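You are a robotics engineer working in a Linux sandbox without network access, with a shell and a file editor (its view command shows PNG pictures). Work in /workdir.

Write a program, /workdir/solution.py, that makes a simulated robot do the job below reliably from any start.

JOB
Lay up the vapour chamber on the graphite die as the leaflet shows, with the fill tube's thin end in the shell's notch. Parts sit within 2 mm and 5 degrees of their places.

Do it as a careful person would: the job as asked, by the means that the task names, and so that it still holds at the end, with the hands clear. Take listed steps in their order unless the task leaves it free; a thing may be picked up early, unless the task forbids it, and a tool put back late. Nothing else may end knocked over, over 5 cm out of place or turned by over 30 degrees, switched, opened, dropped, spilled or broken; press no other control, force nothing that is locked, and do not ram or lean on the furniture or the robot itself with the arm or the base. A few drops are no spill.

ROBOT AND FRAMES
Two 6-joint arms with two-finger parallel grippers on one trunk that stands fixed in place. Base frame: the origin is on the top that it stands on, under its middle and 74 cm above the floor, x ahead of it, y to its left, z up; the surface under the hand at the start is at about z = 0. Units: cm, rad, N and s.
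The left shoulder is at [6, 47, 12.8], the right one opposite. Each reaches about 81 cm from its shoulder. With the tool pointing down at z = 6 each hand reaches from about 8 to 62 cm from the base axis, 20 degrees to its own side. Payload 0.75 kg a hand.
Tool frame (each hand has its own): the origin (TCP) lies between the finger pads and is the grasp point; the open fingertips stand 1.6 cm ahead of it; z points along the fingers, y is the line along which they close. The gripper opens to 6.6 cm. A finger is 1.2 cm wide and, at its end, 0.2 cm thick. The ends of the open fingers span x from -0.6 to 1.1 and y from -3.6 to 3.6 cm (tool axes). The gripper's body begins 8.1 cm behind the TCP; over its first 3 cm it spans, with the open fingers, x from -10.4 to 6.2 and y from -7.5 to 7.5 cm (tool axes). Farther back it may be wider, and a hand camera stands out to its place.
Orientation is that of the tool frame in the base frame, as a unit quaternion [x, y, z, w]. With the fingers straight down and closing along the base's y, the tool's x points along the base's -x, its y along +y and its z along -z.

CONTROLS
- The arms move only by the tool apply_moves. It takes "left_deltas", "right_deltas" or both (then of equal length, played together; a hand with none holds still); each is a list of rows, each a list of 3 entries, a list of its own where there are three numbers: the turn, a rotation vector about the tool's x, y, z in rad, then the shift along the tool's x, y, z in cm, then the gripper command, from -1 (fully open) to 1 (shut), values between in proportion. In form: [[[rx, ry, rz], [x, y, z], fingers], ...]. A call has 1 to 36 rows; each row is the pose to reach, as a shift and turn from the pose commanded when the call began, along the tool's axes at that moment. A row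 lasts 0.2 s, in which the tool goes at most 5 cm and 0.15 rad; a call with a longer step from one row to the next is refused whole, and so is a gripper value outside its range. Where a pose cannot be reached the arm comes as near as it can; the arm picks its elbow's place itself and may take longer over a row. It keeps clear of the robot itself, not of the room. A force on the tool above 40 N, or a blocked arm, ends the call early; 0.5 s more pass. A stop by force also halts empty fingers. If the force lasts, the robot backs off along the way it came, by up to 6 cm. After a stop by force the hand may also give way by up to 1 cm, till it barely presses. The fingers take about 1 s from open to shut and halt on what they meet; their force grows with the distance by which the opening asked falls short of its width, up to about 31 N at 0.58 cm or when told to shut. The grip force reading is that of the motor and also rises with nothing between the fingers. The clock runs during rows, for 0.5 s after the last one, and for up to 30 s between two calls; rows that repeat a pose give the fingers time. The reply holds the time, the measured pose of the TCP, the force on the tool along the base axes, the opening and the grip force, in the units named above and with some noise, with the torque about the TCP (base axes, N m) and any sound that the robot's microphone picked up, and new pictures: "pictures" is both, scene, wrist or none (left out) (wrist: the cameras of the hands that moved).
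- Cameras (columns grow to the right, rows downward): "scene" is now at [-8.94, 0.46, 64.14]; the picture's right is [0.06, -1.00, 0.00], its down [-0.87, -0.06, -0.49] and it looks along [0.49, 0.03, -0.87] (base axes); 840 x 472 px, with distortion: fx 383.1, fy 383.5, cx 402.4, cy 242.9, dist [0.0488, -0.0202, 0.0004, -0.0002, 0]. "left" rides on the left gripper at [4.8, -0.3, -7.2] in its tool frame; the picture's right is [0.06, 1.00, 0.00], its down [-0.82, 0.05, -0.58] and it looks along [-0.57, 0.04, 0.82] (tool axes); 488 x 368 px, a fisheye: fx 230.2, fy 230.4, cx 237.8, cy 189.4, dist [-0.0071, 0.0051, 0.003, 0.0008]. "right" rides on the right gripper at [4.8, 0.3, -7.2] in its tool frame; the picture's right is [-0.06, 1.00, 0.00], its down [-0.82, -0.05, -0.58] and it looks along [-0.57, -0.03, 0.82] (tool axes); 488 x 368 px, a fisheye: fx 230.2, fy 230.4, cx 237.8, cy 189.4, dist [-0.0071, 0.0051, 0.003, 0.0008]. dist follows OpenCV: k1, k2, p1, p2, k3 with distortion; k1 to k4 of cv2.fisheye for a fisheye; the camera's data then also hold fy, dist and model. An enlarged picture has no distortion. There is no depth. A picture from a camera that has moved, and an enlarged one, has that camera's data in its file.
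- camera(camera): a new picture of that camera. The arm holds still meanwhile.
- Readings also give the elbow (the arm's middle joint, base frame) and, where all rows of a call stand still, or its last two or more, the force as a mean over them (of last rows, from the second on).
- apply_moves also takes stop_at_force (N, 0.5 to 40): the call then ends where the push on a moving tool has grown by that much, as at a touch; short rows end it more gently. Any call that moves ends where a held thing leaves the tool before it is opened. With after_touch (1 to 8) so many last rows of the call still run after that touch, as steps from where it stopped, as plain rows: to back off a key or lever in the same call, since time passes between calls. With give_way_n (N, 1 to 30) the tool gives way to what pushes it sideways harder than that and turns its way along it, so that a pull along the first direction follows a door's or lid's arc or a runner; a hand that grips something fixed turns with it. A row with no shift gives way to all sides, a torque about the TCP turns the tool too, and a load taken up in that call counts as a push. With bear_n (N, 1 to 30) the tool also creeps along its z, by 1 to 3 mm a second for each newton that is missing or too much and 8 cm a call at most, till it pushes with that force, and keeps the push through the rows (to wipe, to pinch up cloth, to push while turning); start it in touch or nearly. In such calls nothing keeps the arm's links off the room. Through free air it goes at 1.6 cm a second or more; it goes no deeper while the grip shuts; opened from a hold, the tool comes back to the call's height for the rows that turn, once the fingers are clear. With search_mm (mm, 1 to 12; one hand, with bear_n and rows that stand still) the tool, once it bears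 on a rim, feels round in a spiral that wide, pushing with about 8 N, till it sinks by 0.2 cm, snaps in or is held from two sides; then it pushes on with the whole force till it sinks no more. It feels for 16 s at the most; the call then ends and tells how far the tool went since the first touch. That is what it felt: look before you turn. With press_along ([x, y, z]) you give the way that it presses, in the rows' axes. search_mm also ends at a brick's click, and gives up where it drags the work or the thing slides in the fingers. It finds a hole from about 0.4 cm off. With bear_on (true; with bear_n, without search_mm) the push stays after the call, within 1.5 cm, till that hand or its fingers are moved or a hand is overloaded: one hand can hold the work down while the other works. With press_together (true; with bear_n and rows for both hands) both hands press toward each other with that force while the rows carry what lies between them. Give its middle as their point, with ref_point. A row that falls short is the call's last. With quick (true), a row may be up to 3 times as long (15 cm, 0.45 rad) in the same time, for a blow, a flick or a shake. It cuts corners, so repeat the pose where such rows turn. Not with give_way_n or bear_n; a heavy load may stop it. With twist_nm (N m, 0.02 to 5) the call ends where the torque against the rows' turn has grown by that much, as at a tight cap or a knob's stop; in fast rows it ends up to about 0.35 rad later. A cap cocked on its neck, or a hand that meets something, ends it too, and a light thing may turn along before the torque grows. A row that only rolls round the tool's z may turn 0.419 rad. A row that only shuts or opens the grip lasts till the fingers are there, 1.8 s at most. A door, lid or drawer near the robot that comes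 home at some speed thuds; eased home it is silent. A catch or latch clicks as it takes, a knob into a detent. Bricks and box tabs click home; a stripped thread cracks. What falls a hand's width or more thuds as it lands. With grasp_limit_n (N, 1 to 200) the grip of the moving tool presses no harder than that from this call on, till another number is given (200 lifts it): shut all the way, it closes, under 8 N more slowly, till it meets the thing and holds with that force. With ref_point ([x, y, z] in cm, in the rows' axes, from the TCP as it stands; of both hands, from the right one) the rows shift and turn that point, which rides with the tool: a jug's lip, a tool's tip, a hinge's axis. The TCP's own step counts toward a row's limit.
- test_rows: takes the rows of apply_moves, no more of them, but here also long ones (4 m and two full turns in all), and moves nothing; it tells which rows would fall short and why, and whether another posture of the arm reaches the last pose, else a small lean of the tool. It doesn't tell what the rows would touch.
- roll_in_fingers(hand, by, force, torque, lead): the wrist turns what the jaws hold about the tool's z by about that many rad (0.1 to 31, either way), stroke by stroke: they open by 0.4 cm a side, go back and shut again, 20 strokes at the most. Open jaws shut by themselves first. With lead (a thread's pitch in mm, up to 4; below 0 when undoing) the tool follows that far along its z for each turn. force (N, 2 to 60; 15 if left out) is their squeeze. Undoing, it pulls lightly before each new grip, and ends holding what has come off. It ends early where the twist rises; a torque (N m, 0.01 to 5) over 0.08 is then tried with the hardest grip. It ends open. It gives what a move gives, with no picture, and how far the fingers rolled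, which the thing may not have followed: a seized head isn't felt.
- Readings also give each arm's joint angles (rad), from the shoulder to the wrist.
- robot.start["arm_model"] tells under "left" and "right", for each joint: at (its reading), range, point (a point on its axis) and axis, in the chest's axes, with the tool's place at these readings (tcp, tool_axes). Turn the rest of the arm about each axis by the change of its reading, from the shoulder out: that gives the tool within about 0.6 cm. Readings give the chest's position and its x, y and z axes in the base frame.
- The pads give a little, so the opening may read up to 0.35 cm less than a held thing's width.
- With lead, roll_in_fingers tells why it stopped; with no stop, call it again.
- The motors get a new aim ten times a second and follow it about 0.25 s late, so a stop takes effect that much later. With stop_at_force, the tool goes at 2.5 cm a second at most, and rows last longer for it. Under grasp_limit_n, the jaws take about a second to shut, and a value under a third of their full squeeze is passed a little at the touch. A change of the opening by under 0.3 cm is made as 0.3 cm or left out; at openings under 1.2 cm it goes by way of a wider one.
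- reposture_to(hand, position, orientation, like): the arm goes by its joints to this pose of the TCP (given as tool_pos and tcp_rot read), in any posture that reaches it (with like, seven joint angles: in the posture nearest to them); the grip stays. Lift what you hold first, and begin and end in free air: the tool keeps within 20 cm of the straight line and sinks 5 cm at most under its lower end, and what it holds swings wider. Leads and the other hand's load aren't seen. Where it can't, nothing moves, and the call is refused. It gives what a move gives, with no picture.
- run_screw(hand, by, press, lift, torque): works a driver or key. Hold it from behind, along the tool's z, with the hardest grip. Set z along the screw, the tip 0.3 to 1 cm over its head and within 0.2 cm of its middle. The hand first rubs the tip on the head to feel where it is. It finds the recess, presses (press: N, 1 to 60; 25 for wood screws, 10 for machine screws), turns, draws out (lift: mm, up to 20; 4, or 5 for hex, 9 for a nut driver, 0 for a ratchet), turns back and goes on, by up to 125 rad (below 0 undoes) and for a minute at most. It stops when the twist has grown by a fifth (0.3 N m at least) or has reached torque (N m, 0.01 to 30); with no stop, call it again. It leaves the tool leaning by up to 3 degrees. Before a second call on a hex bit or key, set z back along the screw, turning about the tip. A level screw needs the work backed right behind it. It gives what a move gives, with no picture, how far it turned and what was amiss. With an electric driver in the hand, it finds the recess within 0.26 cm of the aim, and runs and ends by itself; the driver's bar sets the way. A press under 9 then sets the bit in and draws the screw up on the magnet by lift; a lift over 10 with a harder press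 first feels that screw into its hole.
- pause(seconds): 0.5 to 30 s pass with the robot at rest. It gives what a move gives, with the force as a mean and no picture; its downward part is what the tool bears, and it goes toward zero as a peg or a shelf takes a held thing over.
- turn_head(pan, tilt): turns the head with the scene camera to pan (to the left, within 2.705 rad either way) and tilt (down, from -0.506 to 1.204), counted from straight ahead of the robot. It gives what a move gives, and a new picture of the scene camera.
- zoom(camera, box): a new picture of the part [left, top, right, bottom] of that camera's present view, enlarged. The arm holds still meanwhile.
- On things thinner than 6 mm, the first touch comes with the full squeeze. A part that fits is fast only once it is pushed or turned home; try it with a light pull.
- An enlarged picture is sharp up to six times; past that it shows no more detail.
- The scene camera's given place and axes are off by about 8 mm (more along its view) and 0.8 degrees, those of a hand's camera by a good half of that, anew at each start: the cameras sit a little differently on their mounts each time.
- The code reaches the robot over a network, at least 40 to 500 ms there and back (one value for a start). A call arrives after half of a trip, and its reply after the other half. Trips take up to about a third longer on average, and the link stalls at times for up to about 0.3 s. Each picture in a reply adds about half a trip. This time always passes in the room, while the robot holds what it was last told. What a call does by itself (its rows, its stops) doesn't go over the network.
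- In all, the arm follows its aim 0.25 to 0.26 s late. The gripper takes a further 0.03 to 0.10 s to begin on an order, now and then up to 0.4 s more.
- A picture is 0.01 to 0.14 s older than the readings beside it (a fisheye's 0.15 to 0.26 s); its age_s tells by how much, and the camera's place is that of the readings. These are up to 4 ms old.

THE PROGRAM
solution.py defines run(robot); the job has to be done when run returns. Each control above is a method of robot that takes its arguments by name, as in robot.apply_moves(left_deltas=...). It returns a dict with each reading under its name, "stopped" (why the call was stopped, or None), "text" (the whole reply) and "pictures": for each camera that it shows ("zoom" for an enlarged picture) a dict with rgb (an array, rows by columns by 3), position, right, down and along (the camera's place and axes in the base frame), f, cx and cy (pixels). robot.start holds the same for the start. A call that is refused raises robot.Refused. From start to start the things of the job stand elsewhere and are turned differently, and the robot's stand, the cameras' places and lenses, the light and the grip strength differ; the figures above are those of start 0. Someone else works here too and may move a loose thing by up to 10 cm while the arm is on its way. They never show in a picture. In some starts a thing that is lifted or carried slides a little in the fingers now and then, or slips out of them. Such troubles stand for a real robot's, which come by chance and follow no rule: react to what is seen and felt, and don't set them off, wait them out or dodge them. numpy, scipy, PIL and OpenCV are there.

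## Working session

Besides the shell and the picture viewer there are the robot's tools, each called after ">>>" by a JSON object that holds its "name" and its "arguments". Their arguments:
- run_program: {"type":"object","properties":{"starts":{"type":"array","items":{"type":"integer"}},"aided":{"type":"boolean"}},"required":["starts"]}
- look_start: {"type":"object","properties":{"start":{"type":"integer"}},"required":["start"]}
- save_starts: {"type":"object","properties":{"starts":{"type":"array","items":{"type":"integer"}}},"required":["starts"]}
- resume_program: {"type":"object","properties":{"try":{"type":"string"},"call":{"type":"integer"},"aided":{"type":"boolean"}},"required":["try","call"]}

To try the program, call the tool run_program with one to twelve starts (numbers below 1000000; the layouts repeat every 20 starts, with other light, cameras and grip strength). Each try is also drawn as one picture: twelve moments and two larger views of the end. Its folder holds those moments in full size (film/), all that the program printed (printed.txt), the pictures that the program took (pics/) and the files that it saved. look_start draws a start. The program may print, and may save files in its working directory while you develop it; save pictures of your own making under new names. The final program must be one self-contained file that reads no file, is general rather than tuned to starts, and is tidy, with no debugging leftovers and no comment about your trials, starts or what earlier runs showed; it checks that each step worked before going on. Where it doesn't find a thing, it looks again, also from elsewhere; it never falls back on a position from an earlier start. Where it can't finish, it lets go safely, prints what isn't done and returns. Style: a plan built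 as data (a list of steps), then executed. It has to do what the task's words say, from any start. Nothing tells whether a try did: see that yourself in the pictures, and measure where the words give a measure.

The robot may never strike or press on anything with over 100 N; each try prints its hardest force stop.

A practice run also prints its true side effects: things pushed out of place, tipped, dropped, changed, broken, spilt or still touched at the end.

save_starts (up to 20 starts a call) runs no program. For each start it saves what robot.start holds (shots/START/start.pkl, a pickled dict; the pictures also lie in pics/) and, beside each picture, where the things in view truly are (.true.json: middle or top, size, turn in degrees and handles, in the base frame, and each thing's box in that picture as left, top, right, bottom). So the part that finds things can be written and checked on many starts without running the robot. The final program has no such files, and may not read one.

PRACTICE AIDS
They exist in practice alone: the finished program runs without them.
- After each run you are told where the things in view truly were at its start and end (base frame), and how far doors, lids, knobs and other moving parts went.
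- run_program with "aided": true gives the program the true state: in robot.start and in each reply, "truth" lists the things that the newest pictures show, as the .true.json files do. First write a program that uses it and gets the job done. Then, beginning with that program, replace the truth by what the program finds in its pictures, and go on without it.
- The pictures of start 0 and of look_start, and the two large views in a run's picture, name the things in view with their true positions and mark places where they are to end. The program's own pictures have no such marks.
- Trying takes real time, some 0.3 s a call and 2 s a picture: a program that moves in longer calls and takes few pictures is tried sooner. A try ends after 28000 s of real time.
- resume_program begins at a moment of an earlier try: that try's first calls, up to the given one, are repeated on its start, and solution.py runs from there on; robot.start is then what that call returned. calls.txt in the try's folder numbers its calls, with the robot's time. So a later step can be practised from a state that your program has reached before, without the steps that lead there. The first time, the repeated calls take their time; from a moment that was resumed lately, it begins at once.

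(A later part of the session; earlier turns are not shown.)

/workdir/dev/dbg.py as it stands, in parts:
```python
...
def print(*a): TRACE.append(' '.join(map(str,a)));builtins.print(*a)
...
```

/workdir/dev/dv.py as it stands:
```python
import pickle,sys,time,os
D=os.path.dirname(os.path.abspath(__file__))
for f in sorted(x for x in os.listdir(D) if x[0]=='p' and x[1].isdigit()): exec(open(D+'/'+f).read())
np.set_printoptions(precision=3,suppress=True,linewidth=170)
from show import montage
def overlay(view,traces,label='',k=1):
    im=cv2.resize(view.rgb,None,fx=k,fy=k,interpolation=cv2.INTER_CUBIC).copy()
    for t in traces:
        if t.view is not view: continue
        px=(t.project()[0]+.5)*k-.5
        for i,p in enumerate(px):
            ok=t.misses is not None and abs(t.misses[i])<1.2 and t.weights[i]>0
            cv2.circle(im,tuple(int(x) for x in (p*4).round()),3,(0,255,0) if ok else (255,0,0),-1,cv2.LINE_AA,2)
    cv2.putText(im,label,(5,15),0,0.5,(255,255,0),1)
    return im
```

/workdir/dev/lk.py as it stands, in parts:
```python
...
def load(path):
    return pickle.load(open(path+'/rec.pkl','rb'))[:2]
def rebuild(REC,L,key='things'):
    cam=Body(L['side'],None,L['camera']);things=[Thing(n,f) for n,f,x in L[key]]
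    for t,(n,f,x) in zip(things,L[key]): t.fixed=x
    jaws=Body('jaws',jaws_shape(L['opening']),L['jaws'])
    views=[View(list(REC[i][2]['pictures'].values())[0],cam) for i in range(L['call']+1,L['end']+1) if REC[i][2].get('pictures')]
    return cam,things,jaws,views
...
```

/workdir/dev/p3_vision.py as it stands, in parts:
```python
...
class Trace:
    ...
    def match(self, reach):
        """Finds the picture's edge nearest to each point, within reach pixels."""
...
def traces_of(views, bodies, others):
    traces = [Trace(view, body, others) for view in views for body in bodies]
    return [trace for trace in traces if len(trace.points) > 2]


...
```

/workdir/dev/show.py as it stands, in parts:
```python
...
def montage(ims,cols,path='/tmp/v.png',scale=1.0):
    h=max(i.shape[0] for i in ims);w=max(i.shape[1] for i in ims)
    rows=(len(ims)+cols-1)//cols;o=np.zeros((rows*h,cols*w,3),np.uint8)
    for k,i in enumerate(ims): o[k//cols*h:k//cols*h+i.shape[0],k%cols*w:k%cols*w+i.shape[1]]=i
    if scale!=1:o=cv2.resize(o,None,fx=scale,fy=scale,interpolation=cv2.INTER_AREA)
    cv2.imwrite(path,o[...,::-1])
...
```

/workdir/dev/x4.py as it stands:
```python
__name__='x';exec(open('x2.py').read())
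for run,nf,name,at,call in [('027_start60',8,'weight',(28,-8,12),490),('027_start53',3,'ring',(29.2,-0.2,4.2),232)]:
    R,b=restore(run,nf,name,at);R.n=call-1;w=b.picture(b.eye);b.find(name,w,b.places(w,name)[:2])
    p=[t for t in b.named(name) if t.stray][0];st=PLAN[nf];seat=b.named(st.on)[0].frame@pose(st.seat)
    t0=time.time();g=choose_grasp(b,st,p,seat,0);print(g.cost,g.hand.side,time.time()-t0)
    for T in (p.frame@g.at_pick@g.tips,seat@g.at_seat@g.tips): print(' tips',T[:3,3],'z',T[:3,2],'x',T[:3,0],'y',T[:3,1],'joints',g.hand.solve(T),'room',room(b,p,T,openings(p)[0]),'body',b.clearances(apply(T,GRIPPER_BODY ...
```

```bash
cd /workdir/dev; grep -vE "   cand|  thing .*[0-9] *$|fixed$" ../runs/030_start53/trace.txt | sed 's/innov//' | cut -c1-210 | head -70
```

```text
[3 319] calib left True cam from tips [ 4.81  0.48 -9.45] [-7.5 -2.   7.1] mm [ 0.2 -0.   0.1] deg
[4 319] calib right True cam from tips [ 4.38  0.52 -9.14] [-1.1 -3.1  1.7] mm [-0.   0.2 -0.1] deg
[10 319]    fit ring [29.33 -0.    4.32] yaw -6 tilt 39 0.332
[10 319]   thing ring [29.33 -0.    4.32] -5.7 tilt 39 STRAY 
[10 319] PICK ring left cost 2.11 tips [ 0.    0.   -0.12] [ 0.  0. -1.] at [29.33 -0.    4.32] tilt 39 STRAY
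[14 342]    fit ring [29.35 -0.04  4.33] yaw 67 tilt 40 0.229
[14 342] look l [29.78 -0.27 13.33]  [ 4.5 -2.4 12.8] mm [-3.5 -1.2  0.6] deg  shel:0.42 wick:0.65 ring:0.58  22.1s
[14 342] PICK ring left cost 2.19 tips [ 0.    0.   -0.12] [ 0.  0. -1.] at [29.35 -0.02  4.36] tilt 40 STRAY
[18 362]    fit ring [29.39  0.01  4.34] yaw 64 tilt 35 0.238
[18 362] look l [29.57 -0.05 12.02]  [ 0.5 -0.6  0. ] mm [ 0.  -0.  -0.1] deg  die:0.06 shel:0.46 wick:0.48 ring:0.19 ring:0.59  22.6s
[18 362]    room 0.37
[22 381] look l [29.3   0.2   8.05]  [-0.5  1.3  0. ] mm [ 0.1  0.1 -0.1] deg  die:0.12 shel:0.25 wick:0.63 ring:0.15 ring:0.59  7.9s
[23 384]    stroke [1.5 1.4 0.4] mm [-0.2 -0.4 -0. ] deg
[26 385] look l [29.53  0.18  5.83]  [ 0.3  0.9 -0.6] mm [0.2 0.  0. ] deg  shel:0.37 wick:0.72 ring:0.06 ring:0.60  7.1s
[27 389]    stroke [-1.5 -0.4 -0.1] mm [ 0.1 -0.2 -0.2] deg
[28 390]    stroke [ 0.7 -0.2 -0.3] mm [ 0.1  0.  -0. ] deg
[32 396]    grip 0.0 -> 1.43 9.3 [-0.7 -0.1  0.1] mm [ 0.1 -0.1 -0.3] deg
[32 396] PLACE ring on post 2 [29.23 -0.18  3.8 ]
[33 398]    shift 4.87 [ 1.6 -0.5 47.4] mm [ 0.3 -0.1  0.1] deg F [1.2, -0.6, -5.8]
[37 402] look l [26.67 -0.72  9.29]  [-6.5  0.8  0.6] mm [ 0.5  0.4 -0.6] deg  die:0.48 shel:0.43 wick:0.30 ring:0.52 hold [0.32 0.   0.08] d [1.8 0.  2.9] mm [ 0.6 38.8 -0.2] deg MISS [-26.8  -2.4  54.1] mm [3
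[39 409]    stroke [ 0.4 -1.4  1.6] mm [-0.3  0.3  0.3] deg
[42 410] look l [29.26  0.19  5.8 ]  [-0.9  7.  -1.8] mm [-0.2  0.1 -0. ] deg  shel:0.52 wick:0.57 ring:0.23 ring:0.64 hold [0.31 0.   0.09] d [-0.1  0.   0.1] mm [ 0.4 -0.3 -0.2] deg MISS [-0.4  5.4 17.3] mm [
[43 415]    stroke [-1.9  0.2  0.4] mm [0.  0.1 0. ] deg
[44 417]    stroke [1.3 0.2 0.5] mm [ 0.1 -0.1  0.1] deg
[45 419]    stroke [-0.5  1.  -1.5] mm [-0.1  0.1 -0.2] deg
[46 421]    stroke [-0.7 -0.5 -0.6] mm [ 0.3 -0.1 -0.3] deg
[47 423]    stroke [-0.1 -0.1 -0.1] mm [-0.1 -0.3 -0.1] deg
[50 424] look l [29.24 -0.28  4.93]  [-0.5  0.8 -0.3] mm [0.6 0.1 0. ] deg  shel:0.57 wick:0.62 ring:0.06 ring:0.64 hold [ 0.3  -0.    0.13] d [-0.2 -0.   0.3] mm [ 0.1 -0.2 -0. ] deg MISS [-0.4  0.5  8.4] mm [
[51 428]    shift -0.72 [ 0.1 -1.4 -2.3] mm [-0.7 -0.2 -0.1] deg F [-1.1, 0.1, 7.3]
[54 429] look l [29.26 -0.41  4.68]  [ 0.1  0.  -0.2] mm [-0.  -0.1 -0.1] deg  shel:0.52 wick:0.57 ring:0.10 ring:0.60 hold [ 0.48  0.02 -0.17] d [ 1.8  0.2 -3. ] mm [-1.1 18.   0.8] deg MISS [-1.3  2.3  7.1] m
[55 436]    wiggle [ 0.13 -0.23 -0.59] [ 1.8 -2.7 -3.8] mm [-0.  -0.2  0.3] deg F [-0.3, 6.2, 1.3]
[58 437] look l [29.42 -0.68  4.28]  [-0.2 -0.  -0.2] mm [ 0.1  0.  -0.1] deg  shel:0.36 wick:0.39 ring:0.18 ring:0.35 hold [ 0.5   0.02 -0.46] d [ 0.2  0.  -2.9] mm [ 0.   4.9 -0. ] deg MISS [-0.5  1.4  5.1] m
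[59 446]    wiggle [ 0.05 -0.14 -0.39] [ 0.8 -1.3 -1. ] mm [-0.1 -0.1  0.2] deg F [-3.4, 10.0, 0.8]
[62 447] look l [29.52 -0.82  4.2 ]  [ 0.2 -0.   0.2] mm [ 0.1 -0.1 -0.1] deg  shel:0.30 wick:0.30 ring:0.14 ring:0.45 hold [ 0.62  0.01 -0.79] d [ 1.2 -0.  -3.3] mm [ 0.   0.1 -0. ] deg MISS [-0.8  2.8  6.2] m
[63 454]    wiggle [ 0.08 -0.28 -0.5 ] [ 1.5 -3.5  0.1] mm [-0.3 -0.3 -0.2] deg F [-3.8, 10.1, 4.8]
[66 455] look l [29.67 -1.17  4.21]  [ 0. -0.  0.] mm [ 0.  0. -0.] deg  hold [ 0.62  0.01 -0.79] d [0. 0. 0.] mm [0. 0. 0.] deg MISS [ 0.6 -0.7  6.1] mm [20.8  6.2  0.7] deg 16.8s
ring on post 2: the ring does not lie in the fingers as it should
[66 455] RECOVER {'keep_hold': True}
[68 460]    shift 7.79 [-0.  -0.5 79.6] mm [0.  0.  0.2] deg F [0.5, -0.1, -6.4]
[69 461] PLACE ring on post 2 [29.23 -0.18  3.8 ]
[73 464] look l [27.56 -1.61  9.71]  [ 0.9  0.5 -1. ] mm [-0.4 -0.3  0.8] deg  die:0.56 shel:0.61 wick:0.53 weig:0.46 ring:0.62 ring:0.57 hold [ 0.65  0.01 -0.79] d [0.3 0.  0. ] mm [ 0.   0.1 -0. ] deg MISS [-
[75 470]    stroke [ 0.5 -0.   3.1] mm [ 0.  -0.1  0.1] deg
[76 472]    stroke [0.1 0.3 1.4] mm [-0.4 -0.2  0. ] deg
[79 473] look l [29.59 -1.01  5.89]  [-0.2  0.7  0. ] mm [-0.   0.2 -0.1] deg  die:0.57 shel:0.49 wick:0.43 ring:0.09 ring:0.38 hold [ 0.7   0.02 -0.91] d [ 0.5  0.1 -1.2] mm [ 0.  0. -0.] deg MISS [-0.5  2.3 1
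[80 478]    stroke [-4.3 -5.8 12.6] mm [-1.5 -1.  -1. ] deg
[81 480]    stroke [-3.8 -5.8 12.9] mm [-1.6 -0.8 -0.7] deg
[82 482]    stroke [-3.2 -6.5 12.5] mm [-1.4 -0.7 -0.9] deg
[83 484]    stroke [-2.5 -6.8 12.2] mm [-1.4 -1.1 -1. ] deg
ring on post 2: the left hand does not come to rest where it should
[83 484] RECOVER {'keep_hold': True}
[85 487]    shift 5.89 [ 2.   0.7 62.4] mm [0.  0.1 0.1] deg F [0.8, 0.1, -5.9]
[86 488] PLACE ring on post 2 [29.23 -0.18  3.8 ]
[90 490] look l [27.61 -1.87  9.6 ]  [-0.1 -0.6 -0.3] mm [-0.1 -0.1  0.2] deg  die:0.55 shel:0.61 wick:0.49 weig:0.50 ring:0.54 hold [ 0.74  0.   -0.96] d [ 0.4 -0.1 -0.6] mm [-0.1  0.   0.1] deg MISS [-20.6  -
[92 497]    stroke [-0.  2.  3.] mm [-0.3 -0.2 -0.1] deg
[93 498]    stroke [ 0.1 -1.   1.7] mm [-0.  -0.1 -0.3] deg
[96 500] look l [29.7  -1.36  5.91]  [ 0.1  0.4 -0. ] mm [-0.   0.3 -0.1] deg  die:0.56 shel:0.51 wick:0.41 ring:0.07 ring:0.45 hold [0.16 0.   0.09] d [-5.8  0.  10.6] mm [ 0. -0. -0.] deg MISS [  4.7 -11.8  1
[97 504]    stroke [-1.1 -4.7 10.2] mm [-1.2 -1.  -0.3] deg
[98 506]    stroke [-2.9 -3.8 10.3] mm [-1.4 -1.1 -0.7] deg
[99 508]    stroke [-1.9 -4.4  9.7] mm [-0.7 -0.5 -0.4] deg
ring on post 2: the left hand does not come to rest where it should
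[99 508] RECOVER {'keep_hold': False}
[101 512]    shift 6.14 [ 2.3  0.4 64.3] mm [-0.1 -0.1  0.3] deg F [1.6, 0.4, -7.0]
[102 512] LET GO [29.26 -0.53 11.73]
[104 514]    grip 2.5 -> 2.52 0.1 [ 1.2  0.2 -0.6] mm [0.2 0.3 0.4] deg
[105 516]    shift 2.50 [-0.2  0.4 29.7] mm [-0.4 -0.3  0.1] deg F [1.1, -0.1, -4.9]
[107 518]    grip 6.6 -> 6.53 0.1 [ 0.5 -0.5  1.3] mm [-0.1 -0.3 -0.1] deg
[107 518] recover failed Interrupted('the left arm cannot reach there')
[107 518] RECOVER {'keep_hold': False}
[109 520] REFUSED apply_moves row 3 steps farther than a row can; nothing moved
[109 520] recover failed Refused('row 3 steps farther than a row can; nothing moved')
```

```bash
cd /workdir/dev; tail -1 ../runs/029_start60/trace.txt ../runs/030_start53/trace.txt -n1 2>/dev/null || for r in 029_start60 030_start53; do tail -n1 ../runs/$r/trace.txt; done; ls -la --time-style=full-iso ../runs/029_start60/trace.txt ../runs/030_start53/trace.txt; ls ../runs | tail -4; grep -vE "   cand|  thing .*[0-9] *$|fixed$|stroke|grip|shift" ../runs/030_start53/trace.txt | sed 's/innov//' | cut -c1-150 | sed -n 44,85p; cat lk.py | head -30
```

```text
[173 1574] real 2084 s
[411 2498] real 8261 s
-rw-r--r-- 1 agent agent 13834 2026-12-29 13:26:30.926870033 +0000 ../runs/029_start60/trace.txt
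-rw-r--r-- 1 agent agent 63220 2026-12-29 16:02:59.285615282 +0000 ../runs/030_start53/trace.txt
027_start64
027_start67
029_start60
030_start53
[111 523] recover failed Refused('row 3 steps farther than a row can; nothing moved')
[111 523] SCAN ring 29.257550701653923 -0.5322113207768465
[112 524] TEXT apply_moves ["left hand out of reach, approached as far as the arm can: row 1 (row 1: the arm can't take that pose from this posture; s
[115 525] look l [29.69 -0.19 13.71]  [ 0.5 -1.1  1.2] mm [-0.1 -0.4  0.5] deg  die:0.43 shel:0.54 wick:0.39 weig:0.22  7.6s
[118 525]    fit ring [31.77  3.09  2.5 ] yaw 0 tilt 69 -1.21
[120 525]    fit ring [31.76  3.04  2.5 ] yaw 0 tilt 69 -1.21
[121 525]    fit ring [27.4   3.91  4.63] yaw 0 tilt 69 -1.06
[123 525]    fit ring [31.61  2.9   2.5 ] yaw 0 tilt 69 -1.21
[124 525]    fit ring [28.07 -3.86  4.15] yaw -0 tilt 37 0.047
[124 525]    fit ring [30.28 -4.09  4.05] yaw -0 tilt 37 0.1
[125 525]    fit ring [27.19  3.65  4.55] yaw 0 tilt 69 -1.06
[125 525] REFUSED apply_moves row 1 steps farther than a row can; nothing moved
ring on post 2: row 1 steps farther than a row can; nothing moved
[125 525] RECOVER {'keep_hold': True}
[128 573] TEXT apply_moves ["left hand out of reach, approached as far as the arm can: row 1 (row 1: the arm can't take that pose from this posture; s
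[135 576]    fit ring [30.83 -4.05  4.41] yaw 90 tilt 56 0.141
[136 576]    fit ring [26.86  5.22  4.12] yaw 0 tilt 3 -0.015
[136 576]    fit ring [25.28 -2.42  3.7 ] yaw -1 tilt 65 -0.024
[136 576]    fit ring [26.3   3.54  4.89] yaw 0 tilt 59 0.046
[136 576]    fit ring [26.81 -5.7   3.18] yaw 0 tilt 60 -0.172
[136 576]    fit ring [26.58  5.19  4.52] yaw 0 tilt 27 -0.105
[136 576]    fit ring [25.41 -2.53  3.53] yaw -0 tilt 55 -0.002
[136 576]    fit ring [26.3   3.54  4.89] yaw 0 tilt 59 0.046
[136 576]    fit ring [26.78 -5.68  3.23] yaw 0 tilt 59 -0.171
[136 576]    fit ring [  9.56 -16.55   1.96] yaw 0 tilt 1 -0.026
[137 576]    fit ring [29.71 16.99  0.92] yaw 0 tilt 15 -0.039
[138 576]    fit ring [  9.4  -16.44   2.63] yaw 2 tilt 23 -0.023
[138 576]    fit ring [  6.39 -15.41   3.24] yaw -18 tilt 73 -0.07
[138 576]    fit ring [26.61  5.21  4.39] yaw -0 tilt 15 -0.077
[139 576]    fit ring [47.44 58.27  0.58] yaw -1 tilt 46 0.005
[139 576]    fit ring [26.79 -5.68  3.22] yaw 0 tilt 60 -0.173
[139 576]    fit ring [26.6   2.54  4.4 ] yaw 0 tilt 59 0.002
[139 576]   thing ring [30.83 -4.05  4.41] 89.9 tilt 56 STRAY 
[139 576] PICK ring right cost 4.63 tips [0.14 0.   0.06] [ 0.52  0.   -0.85] at [30.83 -4.05  4.41] tilt 56 STRAY
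[143 686]    fit ring [30.67 -4.31  4.6 ] yaw -1 tilt 89 0.211
[143 686] look r [30.13 -4.06 12.31]  [-8.2 -1.5  2.1] mm [-1.6 -2.9 -0.2] deg  die:0.38 shel:0.30 wick:0.38 ring:0.61  21.4s
[145 716] PICK ring left cost 8.51 tips [0.19 0.   0.16] [ 0.72  0.   -0.7 ] at [30.67 -4.7   4.61] tilt 91 STRAY
[149 722]    fit ring [31.   -3.43  4.6 ] yaw -17 tilt 85 0.188
[149 722] look l [30.61 -5.06 12.53]  [-0.5 -1.8  1.3] mm [-1.1  0.7 -0.6] deg  die:0.62 shel:0.48 wick:0.14 ring:0.59  20.5s
[149 722]    room 0.15
ring on post 2: the left arm cannot reach there
[149 722] RECOVER {'keep_hold': True}
from dv import *
def load(path):
    return pickle.load(open(path+'/rec.pkl','rb'))[:2]
def rebuild(REC,L,key='things'):
    cam=Body(L['side'],None,L['camera']);things=[Thing(n,f) for n,f,x in L[key]]
    for t,(n,f,x) in zip(things,L[key]): t.fixed=x
    jaws=Body('jaws',jaws_shape(L['opening']),L['jaws'])
    views=[View(list(REC[i][2]['pictures'].values())[0],cam) for i in range(L['call']+1,L['end']+1) if REC[i][2].get('pictures')]
    return cam,things,jaws,views
if __name__=='__main__':
    import glob
    REC,LOOKS=load(glob.glob('../runs/'+sys.argv[1]+'*')[0]);ims=[];raw='raw' in sys.argv;only='z' in sys.argv
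    for a in sys.argv[2:]:
        if not a.isdigit(): continue
        L=[l for l in LOOKS if l['end']==int(a)][0];cam,things,jaws,views=rebuild(REC,L)
        for v in views[only:]:
            tr=traces_of([v],things+[jaws],things+[jaws])
            for t in tr: t.match(2)
            ims.append(overlay(v,[] if raw else tr,a))
    montage(ims,min(4,len(ims)))
```

```bash
uptime; ps aux --sort=-%cpu | head -5 | cut -c1-160; free -m | head -2; cd /workdir/dev; export OMP_NUM_THREADS=1 OPENBLAS_NUM_THREADS=1; time python3 x4.py | head -2; python3 lk.py 030_start53 26 37 42 50 54 58 62 66 z
```

```text
 16:06:33 up 13:41,  0 users,  load average: 0.06, 0.37, 0.46
USER       PID %CPU %MEM    VSZ   RSS TTY      STAT START   TIME COMMAND
root         1  0.4  0.3  65788 13364 ?        S<Ll 02:25   3:47 /process_api --firecracker-init --addr 0.0.0.0:2024 --max-ws-buffer-size 32768 --block-local-co
root     16413  0.3  0.0      0     0 ?        I    12:51   0:41 [kdamond.0]
root        51  0.0  0.0      0     0 ?        S    02:25   0:42 [kswapd0]
               total        used        free      shared  buff/cache   available
Mem:            3984         334        3541          13         344        3650
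   fit weight from [ 28.309 -15.084   0.8  ] mid [ 28.057 -14.928   2.754] tilt 90 0.315 10.7s
5.237091524953673 right 3.462214231491089
real	0m25.951s
user	0m24.696s
sys	0m0.959s
```

View /tmp/v.png

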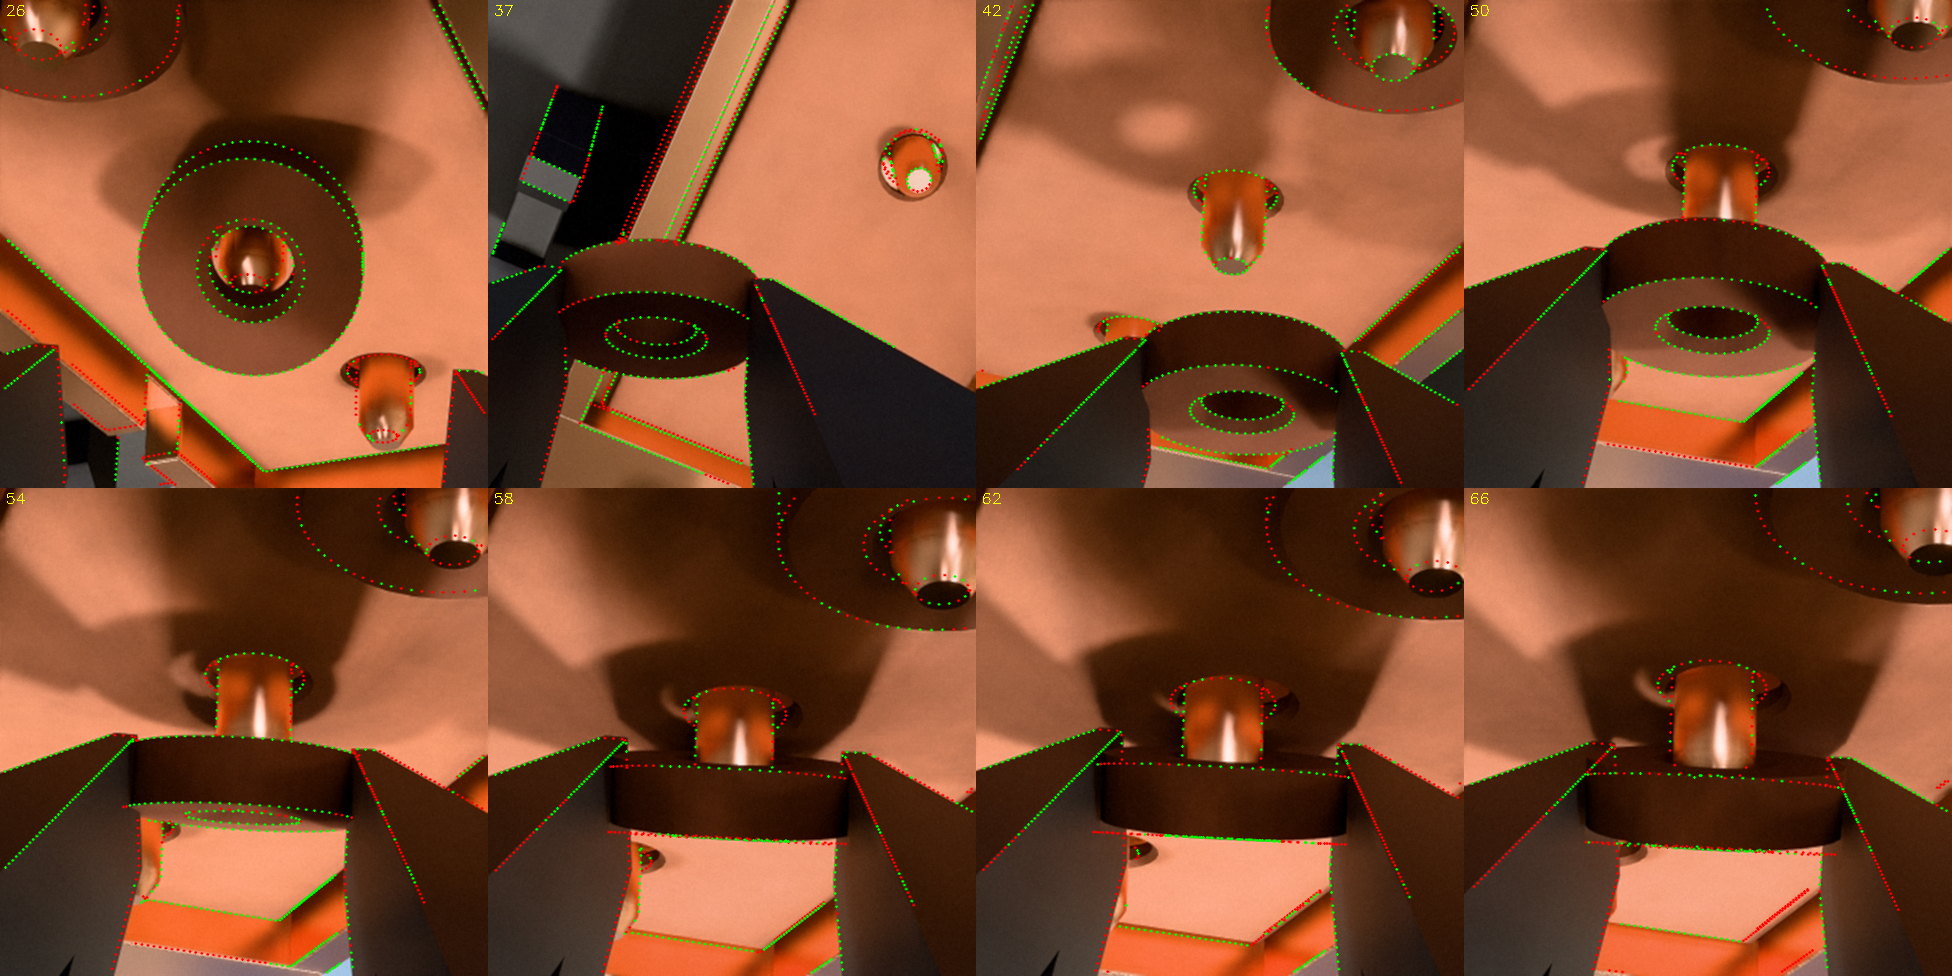

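```bash
cd /workdir/dev; export OMP_NUM_THREADS=1 OPENBLAS_NUM_THREADS=1; python3 - <<'E'
from lk import *
REC,L,S=pickle.load(open('../runs/030_start53/rec.pkl','rb'))
print(np.array(REC[0][2]['arm_model']['left']['range']).T)
for i in list(range(99,116))+list(range(125,132)):
    n,k,o=REC[i]
    if 'left_joint angles' in o and n in('apply_moves','reposture_to'): print(i,n,len(k.get('left_deltas',[])),np.array(o['left_joint angles']),np.array(o['left_tool_pos']))
print([l for l in REC[112][2]['text'].split('\n') if 'reach' in l])
REC,L,S=pickle.load(open('../runs/029_start60/rec.pkl','rb'))
ims=[cv2.resize(list(REC[i][2]['pictures'].values())[0]['rgb'],(320,260)) for i in (11,12,99,100,101,102,103) if REC[i][2].get('pictures')]
montage(ims,4)
E
grep -vE "   cand|  thing .*[0-9] *$|fixed$|stroke" ../runs/029_start60/trace.txt | sed 's/innov//' | cut -c1-200 | tail -32
```

```text
[[-3.054 -1.815  0.     0.035 -3.054 -1.833 -3.054]
 [ 3.054  1.222  0.     3.107  3.054  2.199  3.054]]
99 apply_moves 6 [ 1.061  0.349  0.     2.107 -0.33  -0.38   0.232] [29.26  0.37  5.88]
100 apply_moves 4 [ 1.061  0.349  0.     2.107 -0.328 -0.38   0.23 ] [29.26  0.36  5.88]
101 apply_moves 7 [ 1.059  0.195  0.     2.058 -0.557 -0.195  0.471] [29.81  0.48 12.39]
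102 reposture_to 0 [ 1.059  0.199  0.     2.059 -0.562 -0.192  0.475] [29.79  0.54 12.02]
103 apply_moves 1 [ 1.059  0.201  0.     2.059 -0.56  -0.187  0.475] [29.81  0.61 11.85]
104 apply_moves 2 [ 1.059  0.201  0.     2.056 -0.557 -0.183  0.476] [29.9   0.55 11.98]
105 apply_moves 3 [ 1.059  0.14   0.     2.026 -0.794 -0.117  0.719] [30.11  0.63 15.05]
106 apply_moves 1 [ 1.059  0.14   0.     2.026 -0.785 -0.117  0.703] [30.16  0.59 15.14]
107 apply_moves 2 [ 1.059  0.14   0.     2.025 -0.789 -0.117  0.709] [30.16  0.57 15.17]
108 apply_moves 4 [ 1.059  0.14   0.     2.025 -0.789 -0.117  0.709] [30.16  0.57 15.19]
109 reposture_to 0 [ 1.059  0.143  0.     2.026 -0.817 -0.113  0.738] [30.13  0.65 14.87]
110 apply_moves 4 [ 1.059  0.147  0.     2.026 -0.808 -0.113  0.733] [30.14  0.64 14.66]
111 reposture_to 0 [ 1.059  0.152  0.     2.028 -0.813 -0.112  0.735] [30.15  0.72 14.23]
112 apply_moves 14 [ 1.07   0.152  0.     2.025 -0.67  -0.063  0.597] [30.27  0.98 13.88]
126 apply_moves 4 [ 1.075  0.155  0.     2.019 -0.634 -0.061  0.564] [30.16  0.73 13.96]
127 reposture_to 0 [ 1.075  0.161  0.     2.023 -0.599 -0.059  0.531] [30.16  0.79 13.57]
128 apply_moves 17 [ 1.077  0.161  0.     2.03  -0.508 -0.031  0.447] [30.21  1.31 12.9 ]
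129 reposture_to 0 [ 0.012 -0.504  0.     1.939 -0.007  1.733  0.007] [25.92 46.9  26.06]
["left hand out of reach, approached as far as the arm can: row 1 (row 1: the arm can't take that pose from this posture; short by 1.0 cm and 0.07 rad)"]
[115 1381]    fit weight [ 29.93 -15.36   2.77] yaw 48 tilt 90 0.33
[115 1381]    fit weight [ 28.04 -13.63   2.32] yaw 47 tilt 73 -0.131
[115 1381]   thing weight [ 29.93 -15.36   2.77] 48.1 tilt 90 STRAY 
[115 1381] PICK weight right cost 5.76 tips [0.5  0.   1.61] [ 0.72  0.   -0.7 ] at [ 27.99 -13.62   2.77] tilt 90 STRAY
[119 1432]    fit weight [ 28.19 -13.8    2.79] yaw -132 tilt 89 0.193
[119 1432] look r [ 29.64 -14.66  12.24]  [4.5 1.1 3.4] mm [1.3 0.1 0.3] deg  weig:0.57  29.2s
[119 1432] PICK weight right cost 5.76 tips [0.5  0.   1.61] [ 0.72  0.   -0.7 ] at [ 28.22 -13.83   2.76] tilt 90 STRAY
[123 1464]    fit weight [ 28.27 -13.84   2.81] yaw -130 tilt 90 0.135
[123 1464] look r [ 29.47 -15.09  11.87]  [0.6 0.6 0. ] mm [0.1 0.1 0.1] deg  weig:0.52  26.6s
[123 1464]    room 1.34
[127 1487] look r [ 29.36 -15.11   8.02]  [-0.1 -0.5 -1.2] mm [0.  0.  0.1] deg  weig:0.58  6.9s
[131 1493] look r [ 29.3  -15.     5.72]  [ 0.   0.  -0.6] mm [ 0.  0. -0.] deg  die:0.51 weig:0.58  7.3s
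[135 1502]    grip 0.0 -> 5.02 31.3 [-1.1 -1.3  0.4] mm [-0.3  0.3  0.2] deg
[135 1502] PLACE ring weight on the block's peg [23.94  4.7   6.05]
[136 1504]    shift 9.17 [ 1.6 -2.4 84.1] mm [-1.3  0.   0. ] deg F [0.6, 0.5, -9.7]
[137 1506]    shift 0.75 [ 0.7 -0.9  4. ] mm [-0.5  0.1  0.2] deg F [-2.4, -0.8, -8.9]
[141 1514] look r [17.26  3.34 10.48]  [-3.7 -3.9 -3.8] mm [-0.  -0.8 -0.9] deg  die:0.64 shel:0.42 shee:0.34 bloc:0.61 tube:0.49 weig:0.46 hold [-1.33 -0.02  1.35] d [ 1.1 -0.2  6. ] mm [-0.1  5.1 -0
[147 1526] look r [23.92  4.74 10.44]  [-0.3  0.1 -0.3] mm [-0.2 -0.1  0. ] deg  die:0.59 shee:0.50 bloc:0.51 tube:0.53 weig:0.78 hold [-0.99  0.01  1.58] d [3.4 0.3 2.3] mm [-0.5  9.9 -0.1] deg MISS 
[154 1540] look r [23.92  4.7   9.65]  [ 0.5 -0.1 -0.3] mm [ 0.   0.2 -0. ] deg  die:0.77 shee:0.66 bloc:0.52 weig:0.74 hold [-1.    0.02  1.57] d [-0.1  0.1 -0.1] mm [-0.2 -0.3 -0. ] deg MISS [ 0.1 -
[155 1545]    shift -0.90 [ 1.2 -0.9 -7.2] mm [ 0.1 -0.5 -0.1] deg F [1.6, 1.8, 1.3]
[158 1546] look r [23.96  4.63  8.89]  [-0.8  0.2 -0.4] mm [-0.1 -0.  -0. ] deg  die:0.77 shee:0.63 bloc:0.48 weig:0.73 hold [-1.    0.02  1.58] d [ 0. -0.  0.] mm [0.1 0.1 0. ] deg MISS [ 0.6 -1.   9
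[159 1551]    shift -1.03 [-0.5 -0.1 -9.5] mm [-0.2 -0.   0.3] deg F [0.6, -0.8, 2.8]
[162 1552] look r [23.94  4.67  7.94]  [ 0.3  0.4 -0. ] mm [-0.   0.1 -0.1] deg  die:0.88 shee:0.61 bloc:0.37 weig:0.70 hold [-1.    0.01  1.57] d [-0.1 -0.  -0. ] mm [ 0.  -0.3  0. ] deg MISS [ 0.4 -
[162 1552]   lower True
[162 1552] LET GO [23.98  4.62  6.07]
[164 1558]    grip 6.0 -> 6.04 0.0 [0.4 0.9 4.7] mm [ 0.3 -0.2  0.2] deg
[165 1560]    shift 2.50 [ 1.5  0.5 27.5] mm [-0.1 -0.4  0.1] deg F [0.7, 0.2, -6.1]
[167 1562]    grip 6.6 -> 6.6 0.0 [0.1 0.1 0.8] mm [ 0.  -0.1  0. ] deg
[170 1564] look r [24.12  4.72 10.88]  [-0.2 -1.  -3.5] mm [-0.4  0.5  0.1] deg  die:0.68 shee:0.63 bloc:0.50 tube:0.43 weig:0.11  8.4s
[170 1564] VERIFY weight True | 0.57 [ 0.2 -1.5 -0. ] mm [0. 0. 0.] deg | 0.63 [-0.1 -1.6 -0.3] mm [-0.4  0.5  0. ] deg
[171 1569]    shift 1.12 [ 1.5  0.7 13.3] mm [ 0.  -0.3  0.2] deg F [0.8, 0.1, -5.4]
[173 1574] real 2084 s
```

View /tmp/v.png

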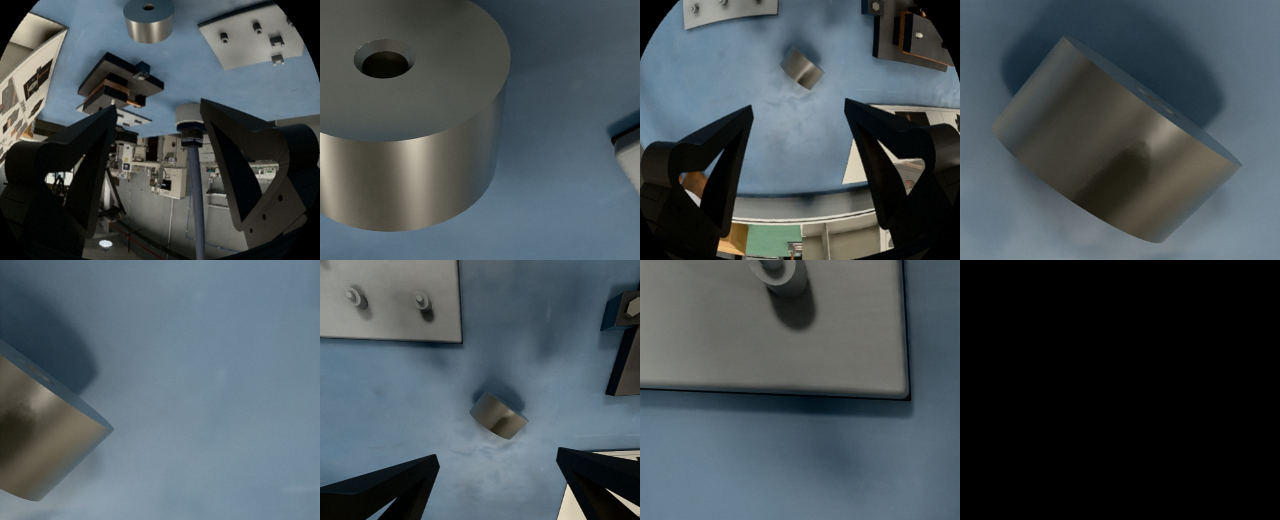

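```bash
cd /workdir/dev; export OMP_NUM_THREADS=1 OPENBLAS_NUM_THREADS=1; grep -E "look|PICK|^ring|STRAY$|DRAG|grip 0|SCAN|thing ring.*STRAY" ../runs/030_start53/trace.txt | awk -F'[][ ]' '$2>135 || /^ring/' | sed 's/innov.*deg  / /' | cut -c1-130 | sed -n 5,60p; python3 - <<'E'
from lk import *
REC,LOOKS=load('../runs/030_start53');ims=[]
for L in [l for l in LOOKS if l['end']>135][:18]:
    cam,things,jaws,views=rebuild(REC,L);v=views[-1]
    tr=traces_of([v],[t for t in things if t.name=='ring' and not t.fixed],things+[jaws])
    for t in tr: t.match(2)
    im=overlay(v,tr,str(L['end']));k=230/max(im.shape[:2]);ims.append(cv2.resize(im,None,fx=k,fy=k,interpolation=cv2.INTER_AREA))
montage(ims,6)
E
```

```text
[139 576]   thing ring [30.83 -4.05  4.41] 89.9 tilt 56 STRAY 
[139 576] PICK ring right cost 4.63 tips [0.14 0.   0.06] [ 0.52  0.   -0.85] at [30.83 -4.05  4.41] tilt 56 STRAY
[143 686] look r [30.13 -4.06 12.31]  die:0.38 shel:0.30 wick:0.38 ring:0.61  21.4s
[145 716] PICK ring left cost 8.51 tips [0.19 0.   0.16] [ 0.72  0.   -0.7 ] at [30.67 -4.7   4.61] tilt 91 STRAY
[149 722] look l [30.61 -5.06 12.53]  die:0.62 shel:0.48 wick:0.14 ring:0.59  20.5s
ring on post 2: the left arm cannot reach there
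[163 745] SCAN ring 30.99751364593365 -3.3912245475482066
[167 846] look r [30.65 -3.17 12.  ]  die:0.56 shel:0.64 wick:0.23  8.7s
[180 999] PICK ring left cost 7.78 tips [-0.19  0.    0.16] [-0.72  0.   -0.7 ] at [27.88 -4.96  4.53] tilt 81 STRAY
[184 1005] look l [27.67 -4.53 12.33]   15.5s
ring on post 2: the ring is not where it was
[194 1024]   thing ring [27.46 -5.18  5.  ] 25.0 tilt 96 STRAY 
[194 1024] PICK ring right cost 9.97 tips [-0.19  0.    0.16] [-0.72  0.   -0.7 ] at [27.46 -4.79  4.96] tilt 84 STRAY
[198 1038] look r [27.5  -5.06 12.08]  die:0.38 shel:0.40 wick:0.09 ring:0.62  14.3s
[200 1057] PICK ring left cost 10.09 tips [0.19 0.   0.16] [ 0.72  0.   -0.7 ] at [27.62 -5.33  4.99] tilt 82 STRAY
[204 1063] look l [27.6  -4.99 12.55]  die:0.46 shel:0.46 wick:0.13 ring:0.85  19.1s
[204 1063] DRAG ring [27.32 -7.39  2.37]
[204 1063] DRAG plan [27.6  -7.45  2.92] z [ 0.52 -0.   -0.85] y [0. 1. 0.] shift [ 2.77 -1.15 -0.  ] room 0.37790195994855935
[204 1063] PICK ring left cost 10.09 tips [ 0.48 -0.    0.4 ] [-0.21 -0.81 -0.54] at [27.32 -7.39  2.37] tilt 50 STRAY
[208 1088] look l [27.04 -7.33 12.5 ]  die:0.53 shel:0.30 wick:0.72 ring:0.63  18.1s
[212 1106] look l [27.08 -8.62  6.64]   6.8s
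ring on post 2: the ring is not where it was
[229 1118]   thing ring [  6.21 -16.03   3.24] -18.2 tilt 101 STRAY 
[229 1118] SCAN ring 6.208109033078408 -16.031012250170953
[233 1222] look r [  5.93 -15.68  12.14]  pegg:0.48 tube:0.43  5.8s
[242 1222] PICK ring right cost 1.26 tips [ 0.    0.   -0.12] [ 0.  0. -1.] at [ 14.47 -11.82   2.21] tilt 1 STRAY
[246 1309] look r [ 14.5  -11.87  12.07]   16.5s
ring on post 2: the ring is not where it was
[261 1330]   thing ring [  6.4  -16.09   3.24] -18.6 tilt 101 STRAY 
[261 1330] PICK ring right cost 5.11 tips [-0.19  0.    0.16] [-0.72  0.   -0.7 ] at [  6.51 -15.71   3.17] tilt 79 STRAY
[266 1456] look r [  6.4  -15.77  12.31]   19.7s
ring on post 2: the ring is not where it was
[282 1483] SCAN ring 6.683225412891284 -16.162613822162232
[286 1616] look r [  6.93 -15.87  11.99]  pegg:0.10 tube:0.06  5.8s
[295 1616] SCAN ring 14.66166643507316 -11.629759116109843
[299 1725] look r [ 14.93 -11.55  12.36]  pegg:0.08 ring:0.17  6.4s
[312 1725] PICK ring right cost 5.95 tips [-0.19  0.    0.16] [-0.72  0.   -0.7 ] at [  6.87 -15.87   3.24] tilt 83 STRAY
[316 1902] look r [  6.84 -16.05  12.14]   22.1s
ring on post 2: the ring is not where it was
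[332 1932] SCAN ring 6.559392531087255 -16.21125692941216
[336 2072] look r [  6.5  -16.13  12.06]  pegg:0.31 tube:0.23  6.8s
[345 2072] SCAN ring 14.66166643507316 -11.629759116109843
[349 2153] look r [ 14.67 -11.72  12.26]  pegg:0.07 ring:0.15  6.9s
[354 2153] PICK ring right cost 0.72 tips [ 0.    0.   -0.12] [ 0.  0. -1.] at [ 14.49 -11.53   2.21] tilt 1 STRAY
[358 2196] look r [ 14.5  -11.42  12.16]   13.5s
ring on post 2: the ring is not where it was
[373 2212] SCAN ring 14.600547449533616 -11.509419812825426
[377 2350] look r [ 14.37 -11.28  11.98]  pegg:0.08 ring:0.17  8.7s
[385 2350] PICK ring right cost 5.10 tips [-0.19  0.    0.16] [-0.72  0.   -0.7 ] at [  8.63 -16.69   3.35] tilt 80 STRAY
[389 2441] look r [  8.28 -17.    12.37]  pegg:0.28 tube:0.49 ring:0.38  19.7s
[392 2473] PICK ring left cost 6.75 tips [0.19 0.   0.16] [ 0.72  0.   -0.7 ] at [  8.53 -16.81   3.31] tilt 85 STRAY
[396 2479] look l [  8.95 -17.19  12.26]  pegg:0.14 tube:0.72 ring:0.70  17.4s
ring on post 2: the left arm cannot reach there
```

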